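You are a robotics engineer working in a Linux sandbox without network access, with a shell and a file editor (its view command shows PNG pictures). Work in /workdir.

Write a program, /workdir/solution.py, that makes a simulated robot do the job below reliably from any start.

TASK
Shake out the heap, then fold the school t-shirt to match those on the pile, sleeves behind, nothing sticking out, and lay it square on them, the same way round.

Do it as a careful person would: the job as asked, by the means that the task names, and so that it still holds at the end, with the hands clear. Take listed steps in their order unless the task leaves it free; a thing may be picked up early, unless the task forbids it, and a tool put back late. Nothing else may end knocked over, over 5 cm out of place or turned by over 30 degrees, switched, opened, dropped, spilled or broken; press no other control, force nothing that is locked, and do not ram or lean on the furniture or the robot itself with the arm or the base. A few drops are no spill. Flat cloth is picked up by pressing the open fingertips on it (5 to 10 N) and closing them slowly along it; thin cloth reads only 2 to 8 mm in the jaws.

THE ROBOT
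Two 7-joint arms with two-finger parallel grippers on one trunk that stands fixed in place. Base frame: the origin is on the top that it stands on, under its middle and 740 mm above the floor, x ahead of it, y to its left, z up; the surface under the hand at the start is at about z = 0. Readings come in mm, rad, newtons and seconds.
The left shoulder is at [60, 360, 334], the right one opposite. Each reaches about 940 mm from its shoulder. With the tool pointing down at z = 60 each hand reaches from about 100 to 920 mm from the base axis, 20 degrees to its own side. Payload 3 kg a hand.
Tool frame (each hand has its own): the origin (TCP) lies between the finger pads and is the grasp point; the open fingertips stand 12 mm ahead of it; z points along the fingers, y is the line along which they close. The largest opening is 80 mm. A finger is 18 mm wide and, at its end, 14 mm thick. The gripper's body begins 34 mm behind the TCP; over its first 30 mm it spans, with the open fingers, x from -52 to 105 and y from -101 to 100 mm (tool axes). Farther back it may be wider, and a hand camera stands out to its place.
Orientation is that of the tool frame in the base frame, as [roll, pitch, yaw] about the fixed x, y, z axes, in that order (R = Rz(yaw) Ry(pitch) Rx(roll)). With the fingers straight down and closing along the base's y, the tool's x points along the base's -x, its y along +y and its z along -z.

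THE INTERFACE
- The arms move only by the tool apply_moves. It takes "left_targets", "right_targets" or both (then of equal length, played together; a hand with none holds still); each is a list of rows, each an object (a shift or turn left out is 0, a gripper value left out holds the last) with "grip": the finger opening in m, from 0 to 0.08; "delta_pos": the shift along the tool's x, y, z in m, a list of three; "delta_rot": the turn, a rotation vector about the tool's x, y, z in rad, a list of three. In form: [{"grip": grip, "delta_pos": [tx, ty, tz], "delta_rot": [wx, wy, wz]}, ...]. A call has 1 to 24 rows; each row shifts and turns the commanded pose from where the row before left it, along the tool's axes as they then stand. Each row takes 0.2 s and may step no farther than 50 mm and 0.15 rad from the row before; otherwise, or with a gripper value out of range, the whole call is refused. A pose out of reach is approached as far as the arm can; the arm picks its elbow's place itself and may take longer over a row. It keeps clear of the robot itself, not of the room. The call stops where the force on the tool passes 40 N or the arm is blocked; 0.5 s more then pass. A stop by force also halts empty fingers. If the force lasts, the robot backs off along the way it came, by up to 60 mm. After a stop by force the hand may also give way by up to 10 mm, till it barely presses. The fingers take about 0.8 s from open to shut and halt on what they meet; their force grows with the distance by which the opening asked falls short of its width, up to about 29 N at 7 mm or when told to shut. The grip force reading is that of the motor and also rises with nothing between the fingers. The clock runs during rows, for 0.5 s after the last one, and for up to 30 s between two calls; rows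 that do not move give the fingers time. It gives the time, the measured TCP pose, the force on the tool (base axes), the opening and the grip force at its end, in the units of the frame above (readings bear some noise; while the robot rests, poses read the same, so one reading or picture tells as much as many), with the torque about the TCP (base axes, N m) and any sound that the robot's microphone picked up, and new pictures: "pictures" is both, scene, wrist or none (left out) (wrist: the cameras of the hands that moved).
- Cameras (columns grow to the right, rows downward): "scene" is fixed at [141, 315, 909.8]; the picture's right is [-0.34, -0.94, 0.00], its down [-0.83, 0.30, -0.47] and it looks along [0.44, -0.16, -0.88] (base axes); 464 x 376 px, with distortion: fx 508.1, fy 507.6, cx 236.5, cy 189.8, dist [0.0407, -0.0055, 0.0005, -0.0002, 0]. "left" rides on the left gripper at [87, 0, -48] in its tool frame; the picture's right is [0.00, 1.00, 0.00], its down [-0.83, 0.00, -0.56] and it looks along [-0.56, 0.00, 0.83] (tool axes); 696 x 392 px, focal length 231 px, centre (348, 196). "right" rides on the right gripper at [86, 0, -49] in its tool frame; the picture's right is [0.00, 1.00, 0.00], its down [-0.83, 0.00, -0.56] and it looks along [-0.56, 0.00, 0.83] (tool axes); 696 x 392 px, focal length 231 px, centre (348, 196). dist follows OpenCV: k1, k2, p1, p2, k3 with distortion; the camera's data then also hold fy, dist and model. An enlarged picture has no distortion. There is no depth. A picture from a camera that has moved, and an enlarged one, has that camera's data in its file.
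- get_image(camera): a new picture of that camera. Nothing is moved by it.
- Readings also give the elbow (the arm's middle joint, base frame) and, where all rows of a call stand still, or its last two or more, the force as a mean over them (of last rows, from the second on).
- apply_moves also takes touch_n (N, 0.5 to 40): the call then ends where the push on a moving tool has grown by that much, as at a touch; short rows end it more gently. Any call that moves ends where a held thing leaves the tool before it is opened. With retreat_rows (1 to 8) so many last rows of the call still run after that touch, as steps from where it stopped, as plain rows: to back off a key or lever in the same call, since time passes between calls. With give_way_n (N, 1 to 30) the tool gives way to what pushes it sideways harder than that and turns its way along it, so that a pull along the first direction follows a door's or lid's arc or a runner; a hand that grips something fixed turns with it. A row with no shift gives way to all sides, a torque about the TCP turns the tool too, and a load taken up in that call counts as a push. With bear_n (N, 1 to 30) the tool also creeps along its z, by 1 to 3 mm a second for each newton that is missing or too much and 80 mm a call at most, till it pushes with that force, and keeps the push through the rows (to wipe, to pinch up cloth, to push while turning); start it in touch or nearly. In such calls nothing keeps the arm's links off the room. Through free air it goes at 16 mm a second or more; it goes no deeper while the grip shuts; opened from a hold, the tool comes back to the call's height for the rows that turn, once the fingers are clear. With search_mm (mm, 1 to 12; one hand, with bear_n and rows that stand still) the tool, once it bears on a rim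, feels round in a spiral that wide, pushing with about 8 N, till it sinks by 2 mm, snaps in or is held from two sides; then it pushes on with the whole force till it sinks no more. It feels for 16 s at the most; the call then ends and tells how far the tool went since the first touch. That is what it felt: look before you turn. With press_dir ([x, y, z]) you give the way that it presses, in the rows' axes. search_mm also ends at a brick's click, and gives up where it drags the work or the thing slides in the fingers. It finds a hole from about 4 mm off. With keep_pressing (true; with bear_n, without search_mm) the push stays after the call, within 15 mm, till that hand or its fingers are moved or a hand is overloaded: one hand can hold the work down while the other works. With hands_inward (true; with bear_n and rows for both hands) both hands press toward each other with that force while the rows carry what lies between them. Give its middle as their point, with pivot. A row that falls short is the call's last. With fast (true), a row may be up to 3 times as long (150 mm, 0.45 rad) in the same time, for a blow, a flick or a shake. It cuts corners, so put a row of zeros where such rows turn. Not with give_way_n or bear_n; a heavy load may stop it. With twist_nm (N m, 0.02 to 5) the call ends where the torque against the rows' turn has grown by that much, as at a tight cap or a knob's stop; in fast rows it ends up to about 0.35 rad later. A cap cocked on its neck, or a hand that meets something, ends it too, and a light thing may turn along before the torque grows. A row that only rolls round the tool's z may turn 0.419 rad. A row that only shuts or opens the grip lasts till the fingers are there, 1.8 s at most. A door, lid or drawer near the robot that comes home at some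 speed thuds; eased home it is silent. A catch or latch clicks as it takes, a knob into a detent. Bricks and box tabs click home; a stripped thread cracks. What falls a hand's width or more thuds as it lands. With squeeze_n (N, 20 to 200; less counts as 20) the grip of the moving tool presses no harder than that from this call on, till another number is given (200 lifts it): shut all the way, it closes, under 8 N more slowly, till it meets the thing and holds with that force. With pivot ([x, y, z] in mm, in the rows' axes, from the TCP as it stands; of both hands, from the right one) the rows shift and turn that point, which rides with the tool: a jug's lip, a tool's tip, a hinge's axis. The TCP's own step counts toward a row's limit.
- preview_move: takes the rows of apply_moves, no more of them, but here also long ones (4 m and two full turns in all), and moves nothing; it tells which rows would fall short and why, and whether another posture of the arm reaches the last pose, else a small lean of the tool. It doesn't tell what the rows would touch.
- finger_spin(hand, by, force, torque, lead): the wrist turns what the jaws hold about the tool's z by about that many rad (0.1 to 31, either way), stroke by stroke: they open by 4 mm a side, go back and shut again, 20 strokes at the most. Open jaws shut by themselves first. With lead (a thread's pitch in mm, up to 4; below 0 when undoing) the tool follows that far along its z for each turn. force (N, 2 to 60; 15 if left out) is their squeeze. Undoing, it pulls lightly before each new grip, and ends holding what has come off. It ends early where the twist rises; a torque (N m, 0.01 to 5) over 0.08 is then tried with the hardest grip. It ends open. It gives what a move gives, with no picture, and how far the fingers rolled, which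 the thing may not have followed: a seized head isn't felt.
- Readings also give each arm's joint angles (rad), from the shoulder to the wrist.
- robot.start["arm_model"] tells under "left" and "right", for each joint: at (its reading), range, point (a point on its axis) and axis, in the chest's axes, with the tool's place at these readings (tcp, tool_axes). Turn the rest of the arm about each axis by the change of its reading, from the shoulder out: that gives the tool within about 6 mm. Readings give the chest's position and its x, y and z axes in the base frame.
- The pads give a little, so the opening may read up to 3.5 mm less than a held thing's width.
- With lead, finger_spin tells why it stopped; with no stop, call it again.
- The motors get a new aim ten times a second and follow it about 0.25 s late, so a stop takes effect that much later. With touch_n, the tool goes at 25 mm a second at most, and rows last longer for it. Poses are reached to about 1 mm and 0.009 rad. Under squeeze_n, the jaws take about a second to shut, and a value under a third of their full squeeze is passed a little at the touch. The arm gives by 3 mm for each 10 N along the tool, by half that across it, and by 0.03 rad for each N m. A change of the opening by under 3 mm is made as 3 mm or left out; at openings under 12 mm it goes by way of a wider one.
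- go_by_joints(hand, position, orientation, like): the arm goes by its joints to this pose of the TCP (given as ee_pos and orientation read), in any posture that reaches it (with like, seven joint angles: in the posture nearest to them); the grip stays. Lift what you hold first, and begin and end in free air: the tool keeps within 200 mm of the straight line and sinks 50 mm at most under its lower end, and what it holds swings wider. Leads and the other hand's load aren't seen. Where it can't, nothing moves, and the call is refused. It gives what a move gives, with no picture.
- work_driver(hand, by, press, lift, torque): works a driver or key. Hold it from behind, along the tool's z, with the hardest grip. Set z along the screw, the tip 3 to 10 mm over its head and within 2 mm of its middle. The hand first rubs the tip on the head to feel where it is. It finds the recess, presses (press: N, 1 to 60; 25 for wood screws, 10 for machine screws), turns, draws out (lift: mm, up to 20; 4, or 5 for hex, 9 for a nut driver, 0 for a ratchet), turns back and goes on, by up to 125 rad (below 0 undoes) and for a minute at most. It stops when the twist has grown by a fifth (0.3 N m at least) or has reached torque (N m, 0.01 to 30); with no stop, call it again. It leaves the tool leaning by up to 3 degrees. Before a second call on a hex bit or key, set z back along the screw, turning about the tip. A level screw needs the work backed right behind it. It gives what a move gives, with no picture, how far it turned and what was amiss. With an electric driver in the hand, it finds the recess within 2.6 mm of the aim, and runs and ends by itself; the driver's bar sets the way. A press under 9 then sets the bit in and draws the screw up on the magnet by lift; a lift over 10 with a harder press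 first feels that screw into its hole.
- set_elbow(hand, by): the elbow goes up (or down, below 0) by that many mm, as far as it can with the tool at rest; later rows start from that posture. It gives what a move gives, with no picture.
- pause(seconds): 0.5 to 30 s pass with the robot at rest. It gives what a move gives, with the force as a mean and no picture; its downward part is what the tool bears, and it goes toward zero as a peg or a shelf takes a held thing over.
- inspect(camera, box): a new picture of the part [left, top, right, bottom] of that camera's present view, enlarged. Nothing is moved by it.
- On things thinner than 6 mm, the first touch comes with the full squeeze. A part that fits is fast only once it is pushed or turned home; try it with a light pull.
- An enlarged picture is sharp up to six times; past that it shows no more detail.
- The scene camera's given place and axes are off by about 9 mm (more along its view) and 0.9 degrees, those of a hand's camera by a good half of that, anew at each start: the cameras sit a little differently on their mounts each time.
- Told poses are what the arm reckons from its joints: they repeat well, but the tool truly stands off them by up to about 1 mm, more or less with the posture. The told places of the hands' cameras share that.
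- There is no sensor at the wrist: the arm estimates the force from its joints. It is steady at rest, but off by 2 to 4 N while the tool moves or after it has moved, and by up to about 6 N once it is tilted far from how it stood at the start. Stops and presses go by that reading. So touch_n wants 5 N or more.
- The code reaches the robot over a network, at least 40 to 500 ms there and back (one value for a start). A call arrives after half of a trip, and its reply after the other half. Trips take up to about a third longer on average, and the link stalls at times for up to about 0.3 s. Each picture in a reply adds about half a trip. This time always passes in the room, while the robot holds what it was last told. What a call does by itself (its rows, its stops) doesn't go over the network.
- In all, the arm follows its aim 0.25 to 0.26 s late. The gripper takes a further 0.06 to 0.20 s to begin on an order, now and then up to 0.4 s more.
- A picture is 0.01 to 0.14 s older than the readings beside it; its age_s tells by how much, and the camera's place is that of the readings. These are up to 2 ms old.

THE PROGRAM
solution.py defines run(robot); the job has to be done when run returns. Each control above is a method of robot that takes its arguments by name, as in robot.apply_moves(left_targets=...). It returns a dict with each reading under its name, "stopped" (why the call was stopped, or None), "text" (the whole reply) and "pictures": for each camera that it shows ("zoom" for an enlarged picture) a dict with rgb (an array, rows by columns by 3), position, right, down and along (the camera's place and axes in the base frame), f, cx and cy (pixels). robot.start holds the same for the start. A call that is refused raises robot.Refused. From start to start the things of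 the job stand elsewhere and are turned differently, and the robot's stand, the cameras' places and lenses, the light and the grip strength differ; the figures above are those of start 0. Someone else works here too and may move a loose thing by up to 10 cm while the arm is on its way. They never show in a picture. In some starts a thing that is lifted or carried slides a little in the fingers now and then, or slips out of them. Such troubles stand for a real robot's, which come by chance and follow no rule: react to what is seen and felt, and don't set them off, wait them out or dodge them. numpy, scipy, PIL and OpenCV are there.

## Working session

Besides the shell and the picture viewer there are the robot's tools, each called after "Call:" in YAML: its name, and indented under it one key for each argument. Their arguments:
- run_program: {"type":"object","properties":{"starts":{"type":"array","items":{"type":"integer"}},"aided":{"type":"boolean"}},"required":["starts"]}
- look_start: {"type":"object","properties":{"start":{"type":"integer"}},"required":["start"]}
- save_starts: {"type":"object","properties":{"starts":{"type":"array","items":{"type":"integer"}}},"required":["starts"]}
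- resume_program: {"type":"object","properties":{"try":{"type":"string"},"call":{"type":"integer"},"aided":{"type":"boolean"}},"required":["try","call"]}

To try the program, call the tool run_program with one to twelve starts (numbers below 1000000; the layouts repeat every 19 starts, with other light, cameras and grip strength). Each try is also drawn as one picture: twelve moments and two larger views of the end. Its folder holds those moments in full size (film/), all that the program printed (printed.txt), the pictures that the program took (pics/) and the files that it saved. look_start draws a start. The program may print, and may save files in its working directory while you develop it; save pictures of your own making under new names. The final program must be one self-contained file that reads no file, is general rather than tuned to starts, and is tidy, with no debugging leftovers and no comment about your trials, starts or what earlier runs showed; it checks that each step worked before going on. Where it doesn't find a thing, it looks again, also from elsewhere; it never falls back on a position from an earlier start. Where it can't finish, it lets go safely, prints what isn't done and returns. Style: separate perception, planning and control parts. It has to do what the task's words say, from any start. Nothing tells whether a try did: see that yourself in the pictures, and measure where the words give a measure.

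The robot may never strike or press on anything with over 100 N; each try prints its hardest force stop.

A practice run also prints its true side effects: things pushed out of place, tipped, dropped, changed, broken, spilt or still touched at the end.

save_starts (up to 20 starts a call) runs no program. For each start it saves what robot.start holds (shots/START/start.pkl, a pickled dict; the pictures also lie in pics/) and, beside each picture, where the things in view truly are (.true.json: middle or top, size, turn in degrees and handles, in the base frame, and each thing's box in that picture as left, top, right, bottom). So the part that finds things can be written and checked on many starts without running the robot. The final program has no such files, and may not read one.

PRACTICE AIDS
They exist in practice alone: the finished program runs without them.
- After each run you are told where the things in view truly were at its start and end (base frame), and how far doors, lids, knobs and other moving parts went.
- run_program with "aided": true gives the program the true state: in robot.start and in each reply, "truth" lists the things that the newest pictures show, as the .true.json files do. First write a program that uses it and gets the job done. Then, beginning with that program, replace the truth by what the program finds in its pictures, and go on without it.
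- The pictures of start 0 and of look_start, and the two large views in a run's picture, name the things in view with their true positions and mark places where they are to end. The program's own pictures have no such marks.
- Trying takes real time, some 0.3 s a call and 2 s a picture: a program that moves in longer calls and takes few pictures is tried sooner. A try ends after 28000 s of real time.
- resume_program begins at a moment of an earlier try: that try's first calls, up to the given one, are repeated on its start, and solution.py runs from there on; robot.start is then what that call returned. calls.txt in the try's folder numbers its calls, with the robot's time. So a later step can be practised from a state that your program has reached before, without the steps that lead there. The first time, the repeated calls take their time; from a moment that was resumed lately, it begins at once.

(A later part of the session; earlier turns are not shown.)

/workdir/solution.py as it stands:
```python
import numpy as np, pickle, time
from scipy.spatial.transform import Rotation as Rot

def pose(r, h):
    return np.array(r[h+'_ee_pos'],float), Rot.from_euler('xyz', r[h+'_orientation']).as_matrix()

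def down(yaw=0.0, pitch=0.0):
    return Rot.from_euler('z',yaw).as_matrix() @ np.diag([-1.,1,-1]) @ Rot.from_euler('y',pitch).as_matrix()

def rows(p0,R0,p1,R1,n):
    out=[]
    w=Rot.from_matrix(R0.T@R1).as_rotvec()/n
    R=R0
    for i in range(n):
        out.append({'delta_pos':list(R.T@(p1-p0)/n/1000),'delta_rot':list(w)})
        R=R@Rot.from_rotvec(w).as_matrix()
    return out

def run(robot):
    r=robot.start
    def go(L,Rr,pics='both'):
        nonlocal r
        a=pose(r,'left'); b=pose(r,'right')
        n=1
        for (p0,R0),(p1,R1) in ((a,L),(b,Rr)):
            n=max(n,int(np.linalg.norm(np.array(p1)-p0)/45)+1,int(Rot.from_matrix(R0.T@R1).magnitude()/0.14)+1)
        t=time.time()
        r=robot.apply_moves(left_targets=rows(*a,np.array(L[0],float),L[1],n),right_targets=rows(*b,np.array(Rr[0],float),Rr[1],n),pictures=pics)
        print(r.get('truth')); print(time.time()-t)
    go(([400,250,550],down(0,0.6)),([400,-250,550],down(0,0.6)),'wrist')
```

View /workdir/tmp/m.png

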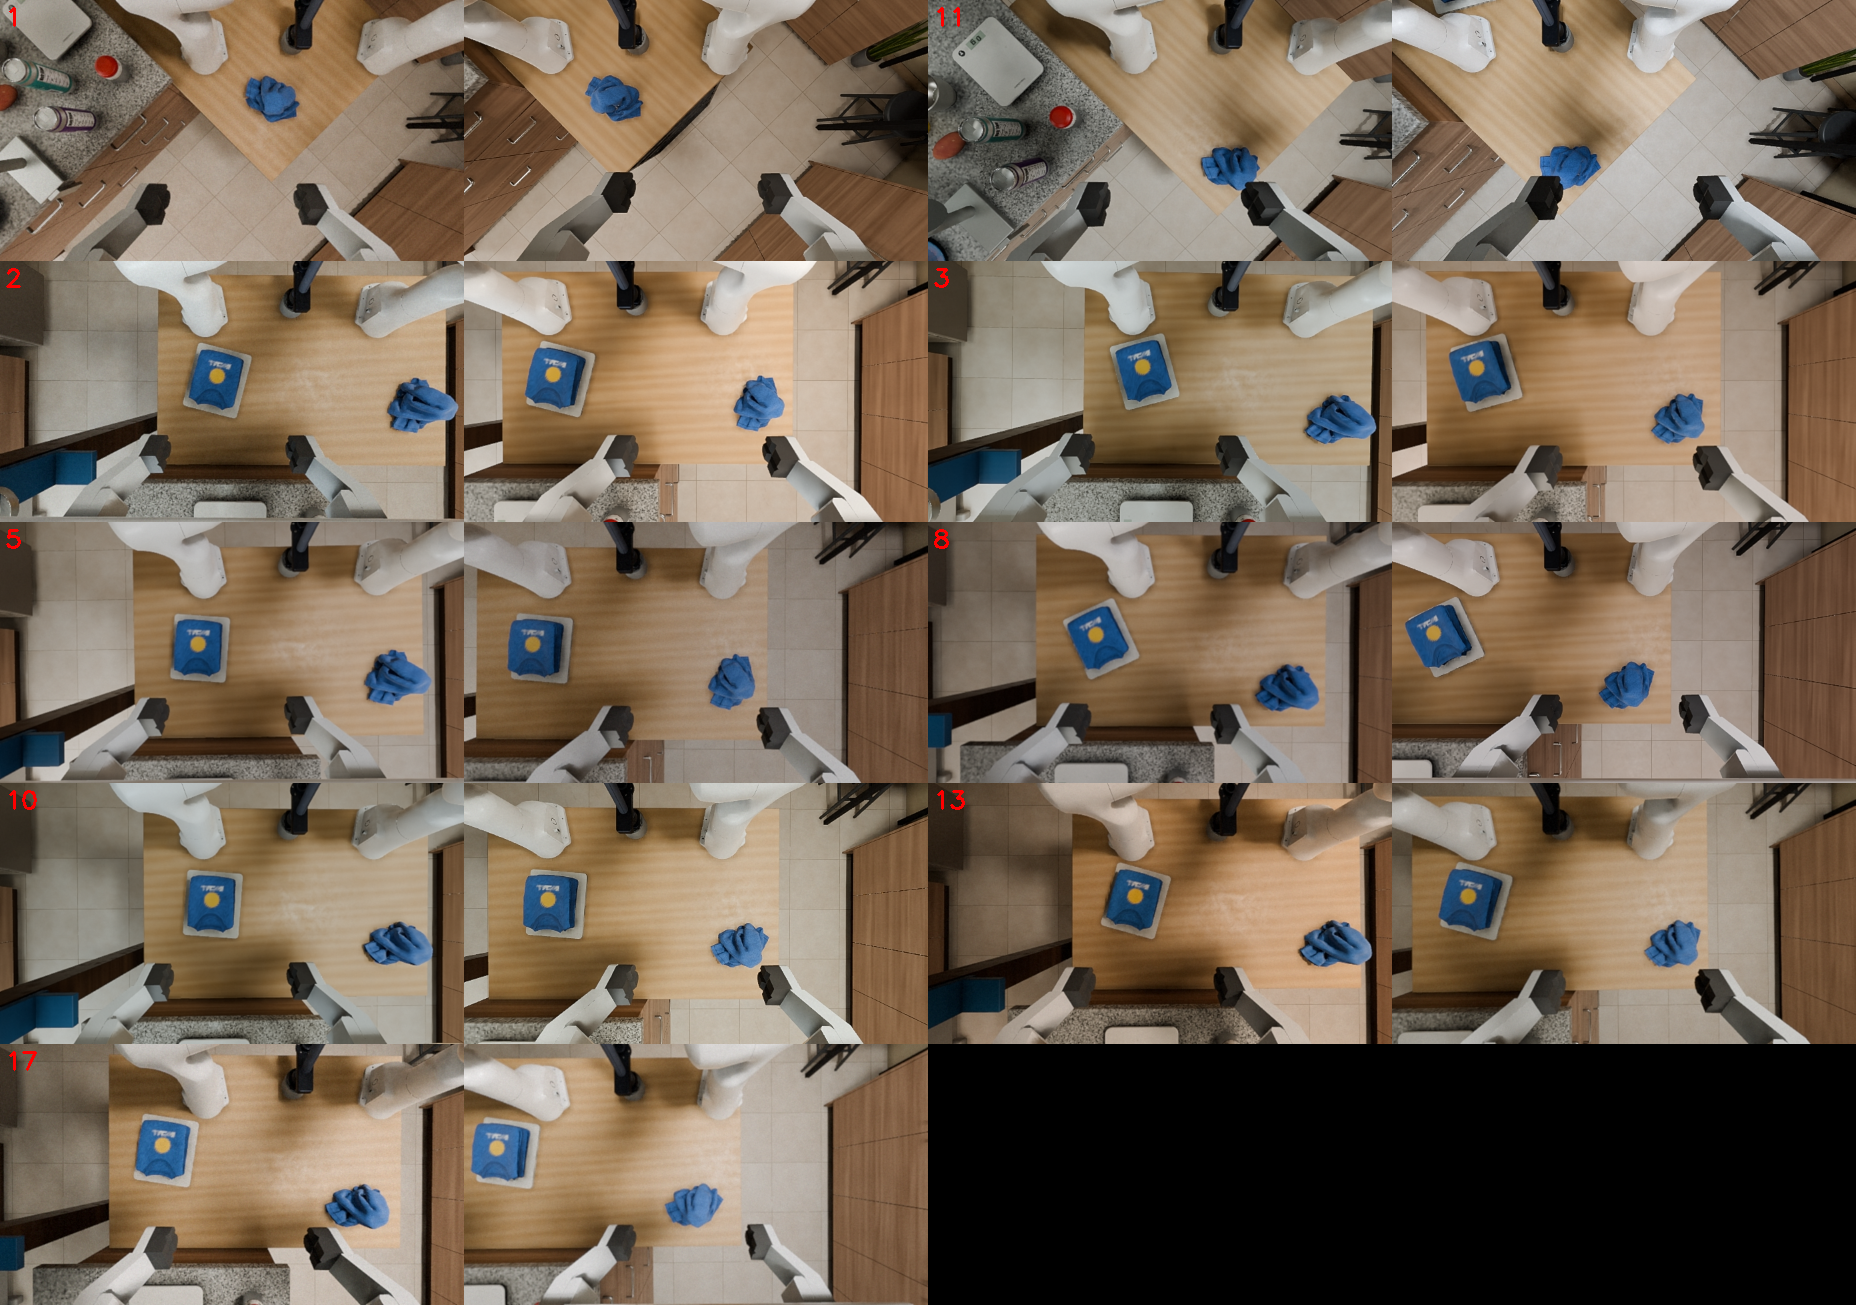

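```bash
mkdir -p /workdir/exp; cd /workdir; cat > exp/lib.py <<'EOF'
import numpy as np, pickle, time, cv2, os
from scipy.spatial.transform import Rotation as Rot, Slerp
np.set_printoptions(precision=1, suppress=True, linewidth=160)
H=('left','right')
def Rz(a): return Rot.from_euler('z',a).as_matrix()
def Ry(a): return Rot.from_euler('y',a).as_matrix()
def Rx(a): return Rot.from_euler('x',a).as_matrix()
def down(yaw=0.0, pitch=0.0, roll=0.0):
    return Rz(yaw) @ np.diag([-1.,1,-1]) @ Ry(pitch) @ Rx(roll)
class Bot:
    def __init__(s, robot):
        s.robot=robot; s.r=robot.start; s.t0=time.time(); s.n=0; s.truth=robot.start.get('truth')
    def pose(s,h):
        return np.array(s.r[h+'_ee_pos'],float), Rot.from_euler('xyz', s.r[h+'_orientation']).as_matrix()
    def shirt(s):
        for t in s.truth or []:
            if 'own_corners' in t: return t
    def log(s,tag,hs):
        r=s.r
        print(f"#{s.n} {tag} t={r['time']:.1f} real={time.time()-s.t0:.0f}", *[f"{h[0]}:{np.array(r[h+'_ee_pos'])} F{np.array(r[h+'_wrist_force'])} w{r[h+'_grip_width']}" for h in hs], r['stopped'] or '', flush=True)
    def call(s,tag='',**kw):
        s.r=s.robot.apply_moves(**kw); s.n+=1
        if s.r.get('truth'): s.truth=s.r['truth']
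        s.log(tag,[h for h in H if h+'_targets' in kw])
        return s.r
    def play(s, paths, tag='', pictures=None, **opt):
        n=len(next(iter(paths.values())))
        for i0 in range(0,n,24):
            kw={}
            for h,path in paths.items():
                p,R=s.pose(h); rows=[]
                for (p1,R1,g) in path[i0:i0+24]:
                    row={'delta_pos':list(R.T@(p1-p)/1000),'delta_rot':list(Rot.from_matrix(R.T@R1).as_rotvec())}
                    if g is not None: row['grip']=g/1000
                    rows.append(row); p,R=p1,R1
                kw[h+'_targets']=rows
            if pictures and i0+24>=n: kw['pictures']=pictures
            s.call(tag,**kw,**opt)
            if s.r['stopped']: break
        return s.r
    def go(s, tag='', step=45., astep=0.13, n=1, pictures=None, opt={}, **goals):
        # goals: hand=(p,R,grip) or list of those
        goals={h:(g if isinstance(g,list) else [g]) for h,g in goals.items()}
        cur={h:s.pose(h) for h in goals}; paths={h:[] for h in goals}
        for k in range(len(next(iter(goals.values())))):
            m=n; tg={}
            for h in goals:
                g=tuple(goals[h][k])+(None,None)
                p1=cur[h][0] if g[0] is None else np.array(g[0],float); R1=cur[h][1] if g[1] is None else g[1]
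                tg[h]=(p1,R1,g[2])
                m=max(m,int(np.ceil(np.linalg.norm(p1-cur[h][0])/step)),int(np.ceil(Rot.from_matrix(cur[h][1].T@R1).magnitude()/astep)))
            for h in goals:
                p0,R0=cur[h]; p1,R1,g=tg[h]; w=Rot.from_matrix(R0.T@R1).as_rotvec()
                paths[h]+=[(p0+(p1-p0)*i/m,R0@Rot.from_rotvec(w*i/m).as_matrix(),g) for i in range(1,m+1)]
                cur[h]=(p1,R1)
        return s.play(paths,tag,pictures,**opt)
    def grip(s,tag='grip',pictures=None,**g):
        kw={h+'_targets':[{'grip':v/1000}] for h,v in g.items()}
        if pictures: kw['pictures']=pictures
        return s.call(tag,**kw)
    def pic(s,c):
        r=s.robot.get_image(camera=c); s.n+=1
        if r.get('truth'): s.truth=r['truth']
        return r['pictures'][c]
    def show(s):
        t=s.shirt()
        if t: print('   shirt',t['own_corners'],'neck',t['neck'],'open',t['lies_open'],'top',t['top_z'],'c',t['centre'])
EOF
cat > mk.sh <<'EOF'
#!/bin/bash
# usage: mk.sh expfile
cat /workdir/exp/lib.py "$@" > /workdir/solution.py; python3 -m py_compile /workdir/solution.py
EOF
chmod +x mk.sh
cat > mont.py <<'EOF'
import sys,cv2,glob,numpy as np,os
# mont.py rundir [cols] [scale] [patterns...]
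d=sys.argv[1]; cols=int(sys.argv[2]); sc=float(sys.argv[3]); pats=sys.argv[4:] or ['pics/*.png']
fs=[]
for p in pats: fs+=sorted(glob.glob(os.path.join(d,p)))
W,Hh=int(696*sc),int(392*sc); ims=[]
for f in fs:
    im=cv2.imread(f); k=min(W/im.shape[1],Hh/im.shape[0]); im=cv2.resize(im,None,fx=k,fy=k,interpolation=cv2.INTER_AREA)
    c=np.zeros((Hh,W,3),np.uint8); c[:im.shape[0],:im.shape[1]]=im[:Hh,:W]
    cv2.putText(c,os.path.basename(f)[:-4],(3,14),0,0.5,(0,0,255),1); ims.append(c)
while len(ims)%cols: ims.append(ims[0]*0)
cv2.imwrite('/workdir/tmp/m.png',np.vstack([np.hstack(ims[i:i+cols]) for i in range(0,len(ims),cols)]))
EOF
cat > exp/e1.py <<'EOF'
def run(robot):
    b=Bot(robot); print(os.getcwd(), os.path.exists('/workdir/exp/lib.py'))
    c=np.array(b.shirt()['centre'])
    b.go('over',left=([c[0],c[1],200],down()),right=([400,-350,350],down(0,0.3)))
    b.go('down',left=([c[0],c[1],60],down()),pictures='wrist')
    b.grip(left=0,pictures='wrist'); b.show()
    b.go('up',left=[([c[0],c[1]-50,400],down()),([420,100,620],down())],right=[(None,None),([420,-380,330],down(np.pi/2,-0.9))],pictures='both'); b.show()
    print(b.r['text'])
    b.robot.pause(seconds=2)
    b.pic('right'); b.show()
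    b.go('turn',left=(None,down(np.pi/2)))
    b.pic('right'); b.show()
EOF
./mk.sh exp/e1.py
```

```text
(no output)
```

Call:
run_program:
  starts: [0]
  aided: true

```text
start 0: the program ran to its end; ended at 21 s after 8 calls; force stops 0; side effects: school tee is still touched; picture: runs/005_start0/film.png
truly, at the start (base frame, mm): blue school t-shirt middle [548.0, 330.0, 32.0], its own corners (two of the hem, then the upper outer ends) [[473.0, 358.0, 1.0], [543.0, 336.0, 1.0], [553.0, 220.0, 1.0], [528.0, 423.0, 1.0]], the middle of its top edge [615.0, 276.0, 5.0], 21% lying open; dial middle [800.0, -140.0, 208.0], turned to 0.0 degrees (shut 0.0, open 355.0); kitchen timer middle [800.0, -140.0, 177.0], turned 0.0 degrees; empty can middle [970.0, -100.0, 219.0], turned 0.0 degrees
truly, at the end (base frame, mm): blue school t-shirt middle [416.0, 93.0, 540.0], its own corners (two of the hem, then the upper outer ends) [[428.0, 38.0, 479.0], [417.0, 72.0, 527.0], [465.0, 121.0, 456.0], [401.0, 20.0, 381.0]], the middle of its top edge [432.0, 189.0, 473.0], 13% lying open; folded school t-shirt middle [316.0, -461.0, 39.0], turned -98.0 degrees; folded school t-shirt middle [315.0, -463.0, 18.0], turned -101.0 degrees; laundry board middle [314.0, -458.0, 4.0], turned -100.0 degrees; kitchen scale middle [830.0, -400.0, 169.0], turned 0.0 degrees
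truly, parts that move: dial turns from 0 (shut) to 355 (open) degrees: 0 at the start, 0 to 0 on the way, 0 at the end
/workdir/runs/005_start0 True
#1 over t=2.7 real=3 l:[548.6 329.9 200.6] F[ 0.   1.9 -0.1] w80.0 r:[ 400.2 -350.1  349.3] F[-0.5 -0.4  0.2] w80.0 
#2 down t=4.3 real=10 l:[547.6 330.1  59.3] F[0.2 0.6 1.6] w80.0 
#3 grip t=7.0 real=30 l:[547.4 330.2  59.5] F[0.3 0.4 1.2] w7.4 
   shirt [[472.0, 359.0, 1.0], [542.0, 335.0, 2.0], [552.0, 221.0, 1.0], [528.0, 423.0, 1.0]] neck [616.0, 276.0, 5.0] open 0.2 top 93.0 c [548.0, 334.0, 27.0]
#4 up t=12.8 real=71 l:[419.8 101.8 620.9] F[ 2.7  0.1 -2.4] w7.4 r:[ 419.8 -380.6  330. ] F[-1.5  1.8  0.2] w80.0 
   shirt [[354.0, 98.0, 482.0], [389.0, 105.0, 527.0], [440.0, 63.0, 455.0], [342.0, 127.0, 385.0]] neck [505.0, 98.0, 474.0] open 0.13 top 654.0 c [411.0, 108.0, 542.0]
time: 12.8
left_ee_pos: [419.8, 101.8, 620.9]
left_orientation: [3.14, 0.0, 3.141]
left_wrist_force: [2.7, 0.1, -2.4]
left_wrist_torque: [0.04, 0.2, 0.08]
left_grip_width: 7.4
left_gripper_force: 20.4
left_joint angles: [-0.143, -0.325, 0.581, 1.595, 0.18, 1.817, 0.457]
left_elbow: [31.0, 309.7, 656.0]
right_ee_pos: [419.8, -380.6, 330.0]
right_orientation: [3.131, 0.899, -1.583]
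right_wrist_force: [-1.5, 1.8, 0.2]
right_wrist_torque: [-0.18, -0.16, -0.28]
right_grip_width: 80.0
right_gripper_force: 0.0
right_joint angles: [0.789, -0.913, -1.136, 2.604, 0.105, 1.145, -1.698]
right_elbow: [-48.0, -575.2, 554.8]
left joints allow a turn about the tool's z of: [4.189, -2.443]
right joints allow a turn about the tool's z of: [4.189, -2.618]
chest position: [-0.0, 0.1, 333.9]
chest axes: [[1.0, 0.0, 0.0], [0.0, 1.0, 0.0], [0.0, 0.0, 1.0]]
   shirt [[353.0, 96.0, 482.0], [389.0, 104.0, 527.0], [439.0, 60.0, 456.0], [336.0, 122.0, 386.0]] neck [504.0, 95.0, 473.0] open 0.13 top 654.0 c [410.0, 107.0, 542.0]
#6 turn t=20.3 real=118 l:[420.5 101.8 621.4] F[ 1.1  0.4 -0.5] w7.0 
   shirt [[428.0, 38.0, 479.0], [417.0, 72.0, 527.0], [462.0, 122.0, 455.0], [401.0, 18.0, 382.0]] neck [428.0, 189.0, 473.0] open 0.12 top 654.0 c [416.0, 93.0, 540.0]
```

```bash
cd /workdir; d=$(ls -d runs/* | tail -1); cat $d/printed.txt | cut -c1-220 | head -8; python3 mont.py $d 3 0.8 'pics/00[1-9]*.png'
```

```text
/workdir/runs/005_start0 True
#1 over t=2.7 real=3 l:[548.6 329.9 200.6] F[ 0.   1.9 -0.1] w80.0 r:[ 400.2 -350.1  349.3] F[-0.5 -0.4  0.2] w80.0 
#2 down t=4.3 real=10 l:[547.6 330.1  59.3] F[0.2 0.6 1.6] w80.0 
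#3 grip t=7.0 real=30 l:[547.4 330.2  59.5] F[0.3 0.4 1.2] w7.4 
   shirt [[472.0, 359.0, 1.0], [542.0, 335.0, 2.0], [552.0, 221.0, 1.0], [528.0, 423.0, 1.0]] neck [616.0, 276.0, 5.0] open 0.2 top 93.0 c [548.0, 334.0, 27.0]
#4 up t=12.8 real=71 l:[419.8 101.8 620.9] F[ 2.7  0.1 -2.4] w7.4 r:[ 419.8 -380.6  330. ] F[-1.5  1.8  0.2] w80.0 
   shirt [[354.0, 98.0, 482.0], [389.0, 105.0, 527.0], [440.0, 63.0, 455.0], [342.0, 127.0, 385.0]] neck [505.0, 98.0, 474.0] open 0.13 top 654.0 c [411.0, 108.0, 542.0]
time: 12.8
```

View /workdir/tmp/m.png

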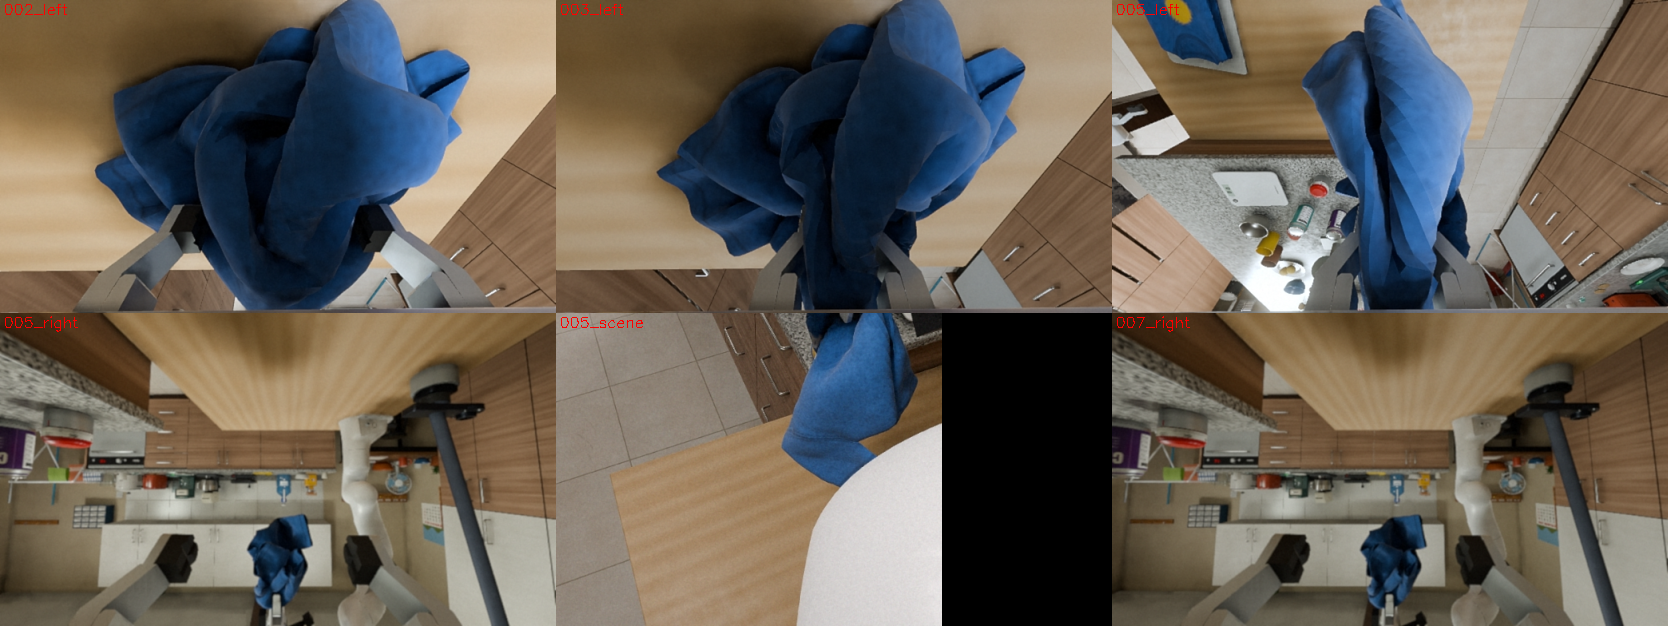

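```bash
cd /workdir; which gcc g++ cc clang tcc rustc go; python3 -c "import numba" ; python3 -V; cat > exp/e2.py <<'EOF'
def pinch(b,h,xy,yaw,w=40,z0=25,n=7,steps=6):
    b.go('over',**{h:[([xy[0],xy[1],130],down(yaw),w),([xy[0],xy[1],z0],down(yaw),w)]})
    b.call('bear',**{h+'_targets':[{'grip':w/1000}]*4},bear_n=n)
    b.call('close',**{h+'_targets':[{'grip':w*(1-(i+1)/steps)/1000} for i in range(steps)]+[{'grip':0}]*2},bear_n=n,pictures='wrist')
def run(robot):
    b=Bot(robot); t=b.shirt()
    s=np.array(t['own_corners'][2]); c=np.array(t['centre'])
    d=(c-s)[:2]; a=np.arctan2(d[1],d[0])
    b.go('park',right=([400,-380,330],down(np.pi/2,-0.7)))
    pinch(b,'left',s[:2],a-np.pi/2); b.show()
    b.go('up',left=[([s[0],s[1],300],None),([420,100,700],down())]); b.pic('right'); b.show()
    rows=[]
    for k in range(3): rows+=[{'delta_pos':[0,0,0.12]},{'delta_pos':[0,0,-0.12]}]
    b.call('shake',left_targets=rows,fast=True); b.pic('right'); b.show()
EOF
./mk.sh exp/e2.py; (timeout 200 top -b -d 20 -n 10 | grep -A6 "PID" > tmp/top.txt &) 
```

```text
Python 3.13.15
which: no gcc in (/usr/local/sbin:/usr/local/bin:/usr/sbin:/usr/bin:/sbin:/bin)
which: no g++ in (/usr/local/sbin:/usr/local/bin:/usr/sbin:/usr/bin:/sbin:/bin)
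which: no cc in (/usr/local/sbin:/usr/local/bin:/usr/sbin:/usr/bin:/sbin:/bin)
which: no clang in (/usr/local/sbin:/usr/local/bin:/usr/sbin:/usr/bin:/sbin:/bin)
which: no tcc in (/usr/local/sbin:/usr/local/bin:/usr/sbin:/usr/bin:/sbin:/bin)
which: no rustc in (/usr/local/sbin:/usr/local/bin:/usr/sbin:/usr/bin:/sbin:/bin)
which: no go in (/usr/local/sbin:/usr/local/bin:/usr/sbin:/usr/bin:/sbin:/bin)
Traceback (most recent call last):
  File "<string>", line 1, in <module>
    import numba
ModuleNotFoundError: No module named 'numba'
```

Call:
run_program:
  starts: [0,5,8,13]
  aided: true

```text
start 0: the program ran to its end; ended at 22 s after 8 calls; force stops 0; side effects: school tee is still touched; picture: runs/006_start0/film.png
truly, at the start (base frame, mm): blue school t-shirt middle [548.0, 330.0, 32.0], its own corners (two of the hem, then the upper outer ends) [[473.0, 358.0, 1.0], [543.0, 336.0, 1.0], [553.0, 220.0, 1.0], [528.0, 423.0, 1.0]], the middle of its top edge [615.0, 276.0, 5.0], 21% lying open; dial middle [800.0, -140.0, 208.0], turned to 0.0 degrees (shut 0.0, open 355.0); kitchen timer middle [800.0, -140.0, 177.0], turned 0.0 degrees; empty can middle [970.0, -100.0, 219.0], turned 0.0 degrees
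truly, at the end (base frame, mm): blue school t-shirt middle [437.0, 109.0, 427.0], its own corners (two of the hem, then the upper outer ends) [[426.0, 87.0, 214.0], [467.0, 81.0, 370.0], [429.0, 103.0, 684.0], [486.0, 115.0, 222.0]], the middle of its top edge [387.0, 87.0, 439.0], 9% lying open
truly, parts that move: dial turns from 0 (shut) to 355 (open) degrees: 0 at the start, 0 to 0 on the way, 0 at the end
#1 park t=3.5 real=3 r:[ 400.1 -380.3  330.2] F[-2.   1.5  1.3] w80.0 
#2 over t=7.0 real=9 l:[552.5 219.8  25.2] F[ 1.2 -0.8  0.9] w40.0 
#3 bear t=8.7 real=20 l:[552.9 220.4  16.8] F[ 2.1 -0.9  1.6] w40.0 
#4 close t=12.4 real=46 l:[553.6 219.9  14.3] F[0.4 0.8 6.4] w2.6 
   shirt [[473.0, 358.0, 1.0], [542.0, 332.0, 1.0], [561.0, 220.0, 0.0], [528.0, 423.0, 1.0]] neck [617.0, 274.0, 5.0] open 0.21 top 95.0 c [547.0, 327.0, 26.0]
#5 up t=16.8 real=72 l:[421.2 104.1 697.6] F[ 1.2 -0.4 -1.6] w2.6 
   shirt [[419.0, 79.0, 219.0], [464.0, 81.0, 370.0], [430.0, 103.0, 683.0], [485.0, 106.0, 222.0]] neck [386.0, 89.0, 439.0] open 0.09 top 703.0 c [433.0, 109.0, 428.0]
#7 shake t=20.8 real=95 l:[421.6 103.5 698.5] F[-0.7 -0.4  0.2] w2.6 
   shirt [[424.0, 89.0, 214.0], [465.0, 80.0, 370.0], [429.0, 103.0, 684.0], [485.0, 113.0, 221.0]] neck [386.0, 90.0, 439.0] open 0.09 top 704.0 c [436.0, 110.0, 427.0]

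start 5: the program ran to its end; ended at 21 s after 8 calls; force stops 0; side effects: school tee is still touched; picture: runs/006_start5/film.png
truly, at the start (base frame, mm): blue school t-shirt middle [471.0, 402.0, 32.0], its own corners (two of the hem, then the upper outer ends) [[399.0, 368.0, 1.0], [463.0, 402.0, 1.0], [553.0, 328.0, 1.0], [391.0, 453.0, 1.0]], the middle of its top edge [557.0, 412.0, 5.0], 20% lying open; dial middle [800.0, -90.0, 208.0], turned to 0.0 degrees (shut 0.0, open 355.0); kitchen timer middle [800.0, -90.0, 177.0], turned 0.0 degrees; empty can middle [970.0, -50.0, 219.0], turned 0.0 degrees
truly, at the end (base frame, mm): blue school t-shirt middle [436.0, 110.0, 436.0], its own corners (two of the hem, then the upper outer ends) [[403.0, 133.0, 220.0], [398.0, 89.0, 379.0], [430.0, 104.0, 692.0], [468.0, 96.0, 234.0]], the middle of its top edge [362.0, 107.0, 456.0], 9% lying open; folded school t-shirt middle [342.0, -382.0, 39.0], turned -94.0 degrees; laundry board middle [340.0, -379.0, 4.0], turned -95.0 degrees
truly, parts that move: dial turns from 0 (shut) to 355 (open) degrees: 0 at the start, 0 to 0 on the way, 0 at the end
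#1 park t=3.4 real=3 r:[ 399.2 -379.4  329. ] F[ 1.5  1.4 -0.3] w80.1 
#2 over t=6.5 real=9 l:[552.7 328.8  25.5] F[-0.8  0.5  0.3] w40.0 
#3 bear t=8.1 real=21 l:[552.7 328.7  15.4] F[-0.2 -0.3  3.7] w40.0 
#4 close t=11.8 real=48 l:[553.1 328.5  15. ] F[ 0.2 -0.7  6.3] w3.3 
   shirt [[399.0, 368.0, 1.0], [466.0, 398.0, 1.0], [558.0, 333.0, 8.0], [391.0, 453.0, 1.0]] neck [559.0, 411.0, 5.0] open 0.21 top 95.0 c [473.0, 399.0, 26.0]
#5 up t=16.4 real=78 l:[422.4 104.  697.7] F[ 0.7 -0.1 -2. ] w3.3 
   shirt [[394.0, 129.0, 224.0], [390.0, 86.0, 380.0], [430.0, 104.0, 691.0], [462.0, 85.0, 235.0]] neck [360.0, 112.0, 456.0] open 0.09 top 708.0 c [432.0, 108.0, 437.0]
#7 shake t=20.6 real=105 l:[422.2 103.5 698.5] F[-0.6 -0.1 -1.6] w3.3 
   shirt [[407.0, 136.0, 220.0], [400.0, 90.0, 378.0], [430.0, 104.0, 691.0], [470.0, 98.0, 234.0]] neck [362.0, 105.0, 456.0] open 0.09 top 709.0 c [436.0, 111.0, 436.0]

start 8: the program ran to its end; ended at 19 s after 8 calls; force stops 0; side effects: school tee is still touched; picture: runs/006_start8/film.png
truly, at the start (base frame, mm): blue school t-shirt middle [502.0, 271.0, 32.0], its own corners (two of the hem, then the upper outer ends) [[423.0, 277.0, 1.0], [496.0, 275.0, 1.0], [538.0, 166.0, 1.0], [459.0, 354.0, 1.0]], the middle of its top edge [582.0, 237.0, 5.0], 21% lying open; dial middle [750.0, -190.0, 208.0], turned to 0.0 degrees (shut 0.0, open 355.0); kitchen timer middle [750.0, -190.0, 177.0], turned 0.0 degrees; empty can middle [920.0, -150.0, 219.0], turned 0.0 degrees
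truly, at the end (base frame, mm): blue school t-shirt middle [434.0, 100.0, 429.0], its own corners (two of the hem, then the upper outer ends) [[419.0, 108.0, 213.0], [443.0, 55.0, 372.0], [425.0, 99.0, 690.0], [451.0, 58.0, 228.0]], the middle of its top edge [367.0, 135.0, 454.0], 9% lying open; dial middle [750.0, -190.0, 208.0], turned to 0.0 degrees (shut 0.0, open 355.0); kitchen timer middle [750.0, -190.0, 177.0], turned 0.0 degrees
truly, parts that move: dial turns from 0 (shut) to 355 (open) degrees: 0 at the start, 0 to 0 on the way, 0 at the end
#1 park t=3.2 real=3 r:[ 398.7 -379.3  329.7] F[-0.9  0.8  0.5] w79.9 
#2 over t=6.5 real=9 l:[537.5 165.5  24.8] F[-0.7  0.4 -0.4] w40.0 
#3 bear t=7.8 real=20 l:[538.  166.   15.9] F[-0.3  0.2  1.5] w40.0 
#4 close t=11.2 real=44 l:[538.5 166.2  15.1] F[-0.7 -0.3  6.5] w3.0 
   shirt [[423.0, 277.0, 1.0], [496.0, 270.0, 1.0], [542.0, 167.0, 8.0], [459.0, 354.0, 1.0]] neck [584.0, 235.0, 5.0] open 0.21 top 95.0 c [503.0, 268.0, 26.0]
#5 up t=15.2 real=69 l:[421.3  99.2 696.2] F[-0.5 -0.1 -1.7] w3.0 
   shirt [[417.0, 84.0, 215.0], [441.0, 39.0, 374.0], [425.0, 100.0, 689.0], [446.0, 31.0, 232.0]] neck [360.0, 120.0, 454.0] open 0.1 top 703.0 c [431.0, 87.0, 430.0]
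#7 shake t=18.5 real=89 l:[421.3  99.2 697.1] F[-0.4 -0.7 -1.1] w3.0 
   shirt [[421.0, 109.0, 211.0], [442.0, 55.0, 371.0], [426.0, 99.0, 690.0], [452.0, 59.0, 228.0]] neck [366.0, 134.0, 454.0] open 0.09 top 703.0 c [434.0, 100.0, 428.0]

start 13: the program ran to its end; ended at 19 s after 8 calls; force stops 0; side effects: school tee is still touched; picture: runs/006_start13/film.png
truly, at the start (base frame, mm): blue school t-shirt middle [479.0, 456.0, 32.0], its own corners (two of the hem, then the upper outer ends) [[400.0, 466.0, 1.0], [473.0, 461.0, 1.0], [510.0, 351.0, 1.0], [438.0, 542.0, 1.0]], the middle of its top edge [557.0, 419.0, 5.0], 20% lying open; dial middle [750.0, -40.0, 208.0], turned to 0.0 degrees (shut 0.0, open 355.0); kitchen timer middle [750.0, -40.0, 177.0], turned 0.0 degrees; empty can middle [920.0, 0.0, 219.0], turned 0.0 degrees; kitchen scale middle [780.0, -300.0, 169.0], turned 0.0 degrees
truly, at the end (base frame, mm): blue school t-shirt middle [432.0, 101.0, 421.0], its own corners (two of the hem, then the upper outer ends) [[422.0, 136.0, 205.0], [394.0, 97.0, 363.0], [415.0, 95.0, 672.0], [449.0, 73.0, 220.0]], the middle of its top edge [403.0, 139.0, 437.0], 8% lying open; folded school t-shirt middle [300.0, -346.0, 39.0], turned -105.0 degrees; laundry board middle [298.0, -343.0, 4.0], turned -106.0 degrees; kitchen scale middle [780.0, -300.0, 169.0], turned 0.0 degrees
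truly, parts that move: dial turns from 0 (shut) to 355 (open) degrees: 0 at the start, 0 to 0 on the way, 0 at the end
#1 park t=3.3 real=3 r:[ 399.3 -379.2  329.9] F[ 0.1 -2.3  3.3] w80.0 
#2 over t=5.9 real=8 l:[509.6 351.4  25.4] F[-0.7 -0.6  2.2] w40.1 
#3 bear t=7.2 real=18 l:[509.7 351.7  20.5] F[-2.2 -0.4  0.6] w40.1 
#4 close t=11.0 real=46 l:[510.4 351.6  14.7] F[ 0.  -0.1  5.8] w2.1 
   shirt [[400.0, 466.0, 1.0], [473.0, 457.0, 1.0], [515.0, 352.0, 0.0], [438.0, 542.0, 1.0]] neck [559.0, 418.0, 5.0] open 0.21 top 96.0 c [479.0, 454.0, 26.0]
#5 up t=15.3 real=70 l:[421.5 102.  697.9] F[-1.3 -0.9  0.1] w2.1 
   shirt [[458.0, 81.0, 207.0], [389.0, 98.0, 364.0], [413.0, 95.0, 671.0], [411.0, 12.0, 229.0]] neck [397.0, 140.0, 438.0] open 0.12 top 701.0 c [428.0, 74.0, 424.0]
#7 shake t=18.6 real=89 l:[421.7 101.8 698.4] F[-1.2 -0.2 -0.6] w2.1 
   shirt [[424.0, 139.0, 204.0], [394.0, 97.0, 363.0], [415.0, 95.0, 672.0], [449.0, 74.0, 220.0]] neck [398.0, 139.0, 438.0] open 0.08 top 702.0 c [432.0, 102.0, 421.0]
```

```bash
cd /workdir; head -24 tmp/top.txt; ls -ld --time-style=full-iso runs/006*/solution.py runs/006*/film.png; python3 mont.py runs 3 0.8 '006*/pics/00[1-9]*.png'
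```

```text
  PID USER      PR  NI    VIRT    RES    SHR S  %CPU  %MEM     TIME+ COMMAND
    1 root      10 -10   65180  12884   9888 S   0.0   0.3   0:04.00 process_a+
    2 root      20   0       0      0      0 S   0.0   0.0   0:00.00 kthreadd
    3 root      20   0       0      0      0 S   0.0   0.0   0:00.00 pool_work+
    4 root       0 -20       0      0      0 I   0.0   0.0   0:00.00 kworker/R+
    5 root       0 -20       0      0      0 I   0.0   0.0   0:00.00 kworker/R+
    6 root       0 -20       0      0      0 I   0.0   0.0   0:00.00 kworker/R+
--
  PID USER      PR  NI    VIRT    RES    SHR S  %CPU  %MEM     TIME+ COMMAND
  440 root      20   0   21652  15980   5612 S   0.3   0.4   0:02.40 python3.13
    1 root      10 -10   64664  12568   9888 S   0.2   0.3   0:04.05 process_a+
  676 root      20   0       0      0      0 I   0.2   0.0   0:02.02 kdamond.0
    2 root      20   0       0      0      0 S   0.0   0.0   0:00.00 kthreadd
    3 root      20   0       0      0      0 S   0.0   0.0   0:00.00 pool_work+
    4 root       0 -20       0      0      0 I   0.0   0.0   0:00.00 kworker/R+
--
  PID USER      PR  NI    VIRT    RES    SHR S  %CPU  %MEM     TIME+ COMMAND
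 1353 agent     20   0  401096  87044  44964 S   2.1   2.1   0:00.42 python3.13
 1377 agent     20   0  401100  87448  45372 S   1.7   2.1   0:00.35 python3.13
 1365 agent     20   0  401120  87252  45160 S   1.6   2.1   0:00.33 python3.13
 1369 agent     20   0  401072  87252  45200 S   1.6   2.1   0:00.32 python3.13
    1 root      10 -10   69392  15864   9888 S   0.6   0.4   0:04.18 process_a+
  676 root      20   0       0      0      0 I   0.3   0.0   0:02.09 kdamond.0
--
-rw-r--r-- 1 agent agent 806967 1970-01-01 00:00:00.000000000 +0000 runs/006_start0/film.png
-rw-r--r-- 1 agent agent   4293 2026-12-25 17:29:50.961759090 +0000 runs/006_start0/solution.py
-rw-r--r-- 1 agent agent 964731 1970-01-01 00:00:00.000000000 +0000 runs/006_start13/film.png
-rw-r--r-- 1 agent agent   4293 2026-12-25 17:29:53.983780731 +0000 runs/006_start13/solution.py
-rw-r--r-- 1 agent agent 980695 1970-01-01 00:00:00.000000000 +0000 runs/006_start5/film.png
-rw-r--r-- 1 agent agent   4293 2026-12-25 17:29:52.699269293 +0000 runs/006_start5/solution.py
-rw-r--r-- 1 agent agent 711339 1970-01-01 00:00:00.000000000 +0000 runs/006_start8/film.png
-rw-r--r-- 1 agent agent   4293 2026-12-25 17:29:52.364835523 +0000 runs/006_start8/solution.py
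```

View /workdir/tmp/m.png

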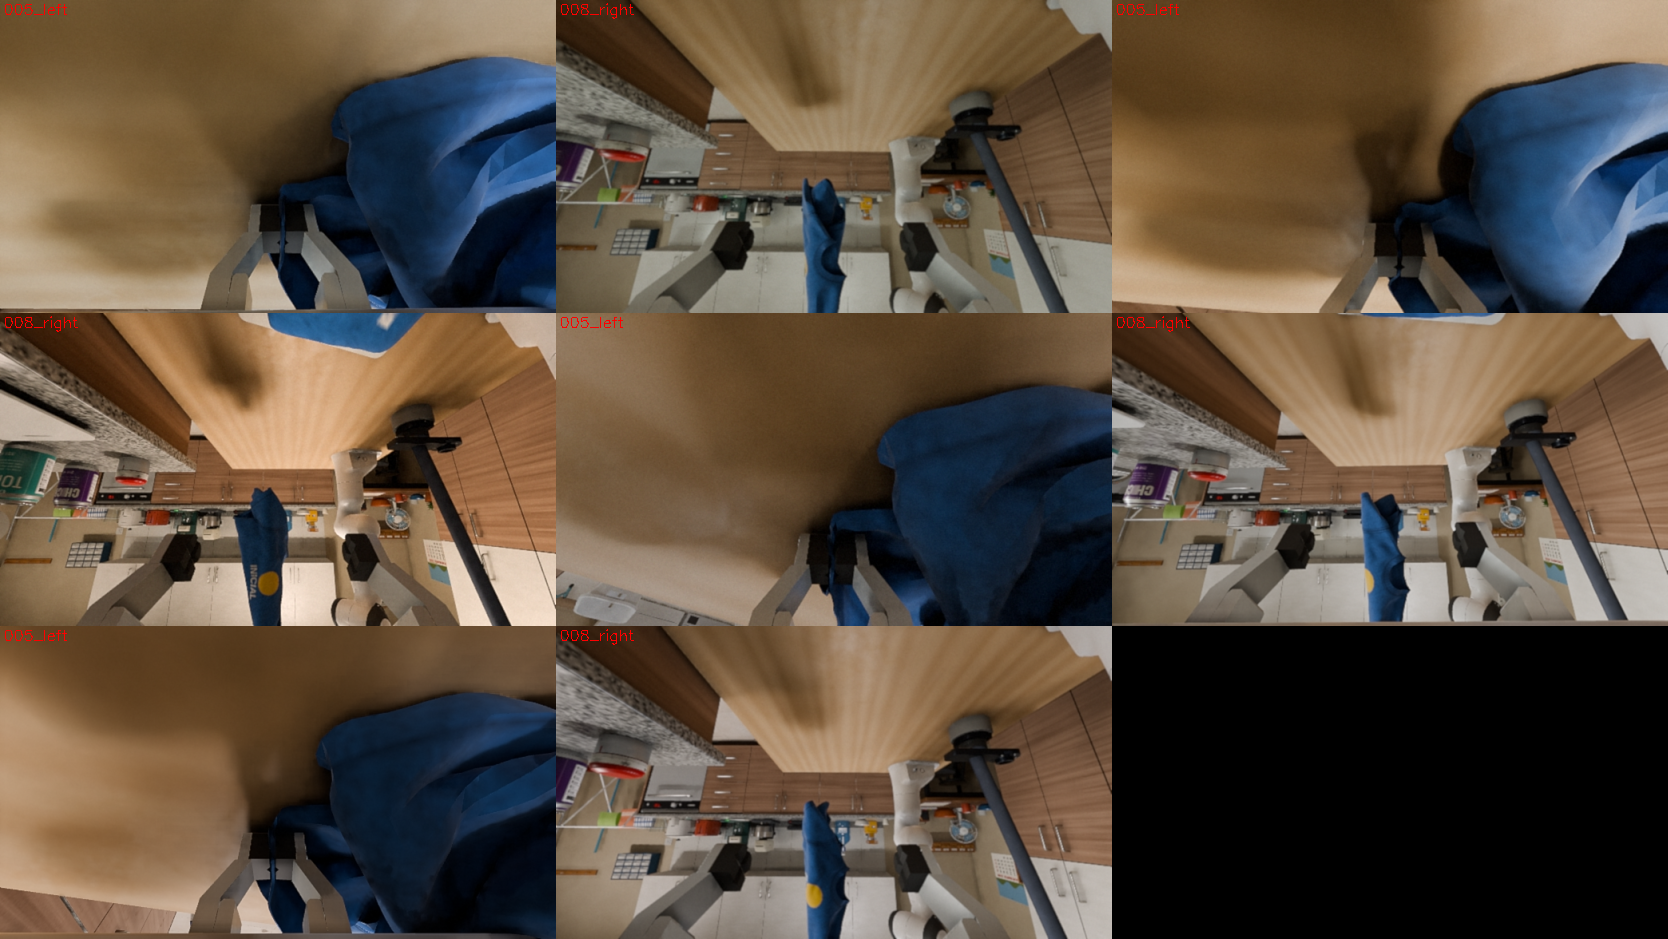

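```bash
cd /workdir; cat >> exp/lib.py <<'EOF'
def pinch(b,h,xy,yaw,w=40,z0=17,n=7,steps=4,zs=110,pictures=None):
    b.go('over',**{h:[([xy[0],xy[1],zs],down(yaw),w),([xy[0],xy[1],z0],down(yaw),w)]})
    b.call('close',**{h+'_targets':[{'grip':w/1000}]*3+[{'grip':w*(1-(i+1)/steps)/1000} for i in range(steps)]+[{'grip':0}]*1},bear_n=n,**({'pictures':pictures} if pictures else {}))
def wrap(a,c=0,per=2*np.pi): return (a-c+per/2)%per-per/2+c
def arc(h,r,a0,a1,z,pitch,n=None):
    s=np.array([60,360 if h=='left' else -360]); n=n or int(abs(a1-a0)/0.3)+1
    return [([s[0]+r*np.cos(a),s[1]+r*np.sin(a),z],down(a,pitch)) for a in np.linspace(a0,a1,n+1)[1:]]
EOF
cat > exp/e3.py <<'EOF'
def run(robot):
    b=Bot(robot); t=b.shirt()
    if t['centre'][1]<100:
        b.go(left=([400,300,550],down(0,0.6)),right=([430,-360,550],down(0,0.6)),pictures='wrist')
        b.go(right=arc('right',370,0,-1.4,550,0.6),left=arc('left',370,0,1.4,550,0.6),pictures='wrist')
        b.go(right=arc('right',370,-1.4,-2.7,550,0.6),left=arc('left',370,1.4,2.7,550,0.6),pictures='wrist')
        print(b.r['text']); print(b.truth)
        pickle.dump(b.r,open('r.pkl','wb'))
        return
    s=np.array(t['own_corners'][2]); c=np.array(t['centre'])
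    d=(c-s)[:2]; a=np.arctan2(d[1],d[0])
    b.go('park',right=([400,-330,400],down(0,0.5)))
    pinch(b,'left',s[:2],a-np.pi/2); b.show()
    b.go('up',left=[([s[0]-50,s[1],300],None),([430,-130,560],down()),([430,-130,490],down()),([430,50,290],down()),([430,350,40],down())])
    b.go('look',right=([430,0,400],down(0,0.6)),pictures='wrist'); b.show()
    t=b.shirt(); s=np.array(t['own_corners'][3])
    pinch(b,'right',s[:2]+[0,8],0); b.show()
    b.go('lift',left=[([430,300,300],None),([450,270,520],down())],right=[([430,-100,300],None),([450,-170,520],down())],pictures='both'); b.show()
    sg=1 if int(c[0])%2 else -1
    x0,x1=(620,220) if sg>0 else (230,620)
    b.go('lay',left=[([x0,270,450],None),([x0,270,390],None),([x1,270,25],None)],right=[([x0,-170,450],None),([x0,-170,390],None),([x1,-170,25],None)]); b.show()
    b.grip(left=50,right=50)
    b.go('look',left=[([x1,270,150],None),([420,220,380],down(0,0.6))],right=[([x1,-170,150],None),([420,-120,380],down(0,0.6))],pictures='both'); b.show()
EOF
./mk.sh exp/e3.py
```

```text
(no output)
```

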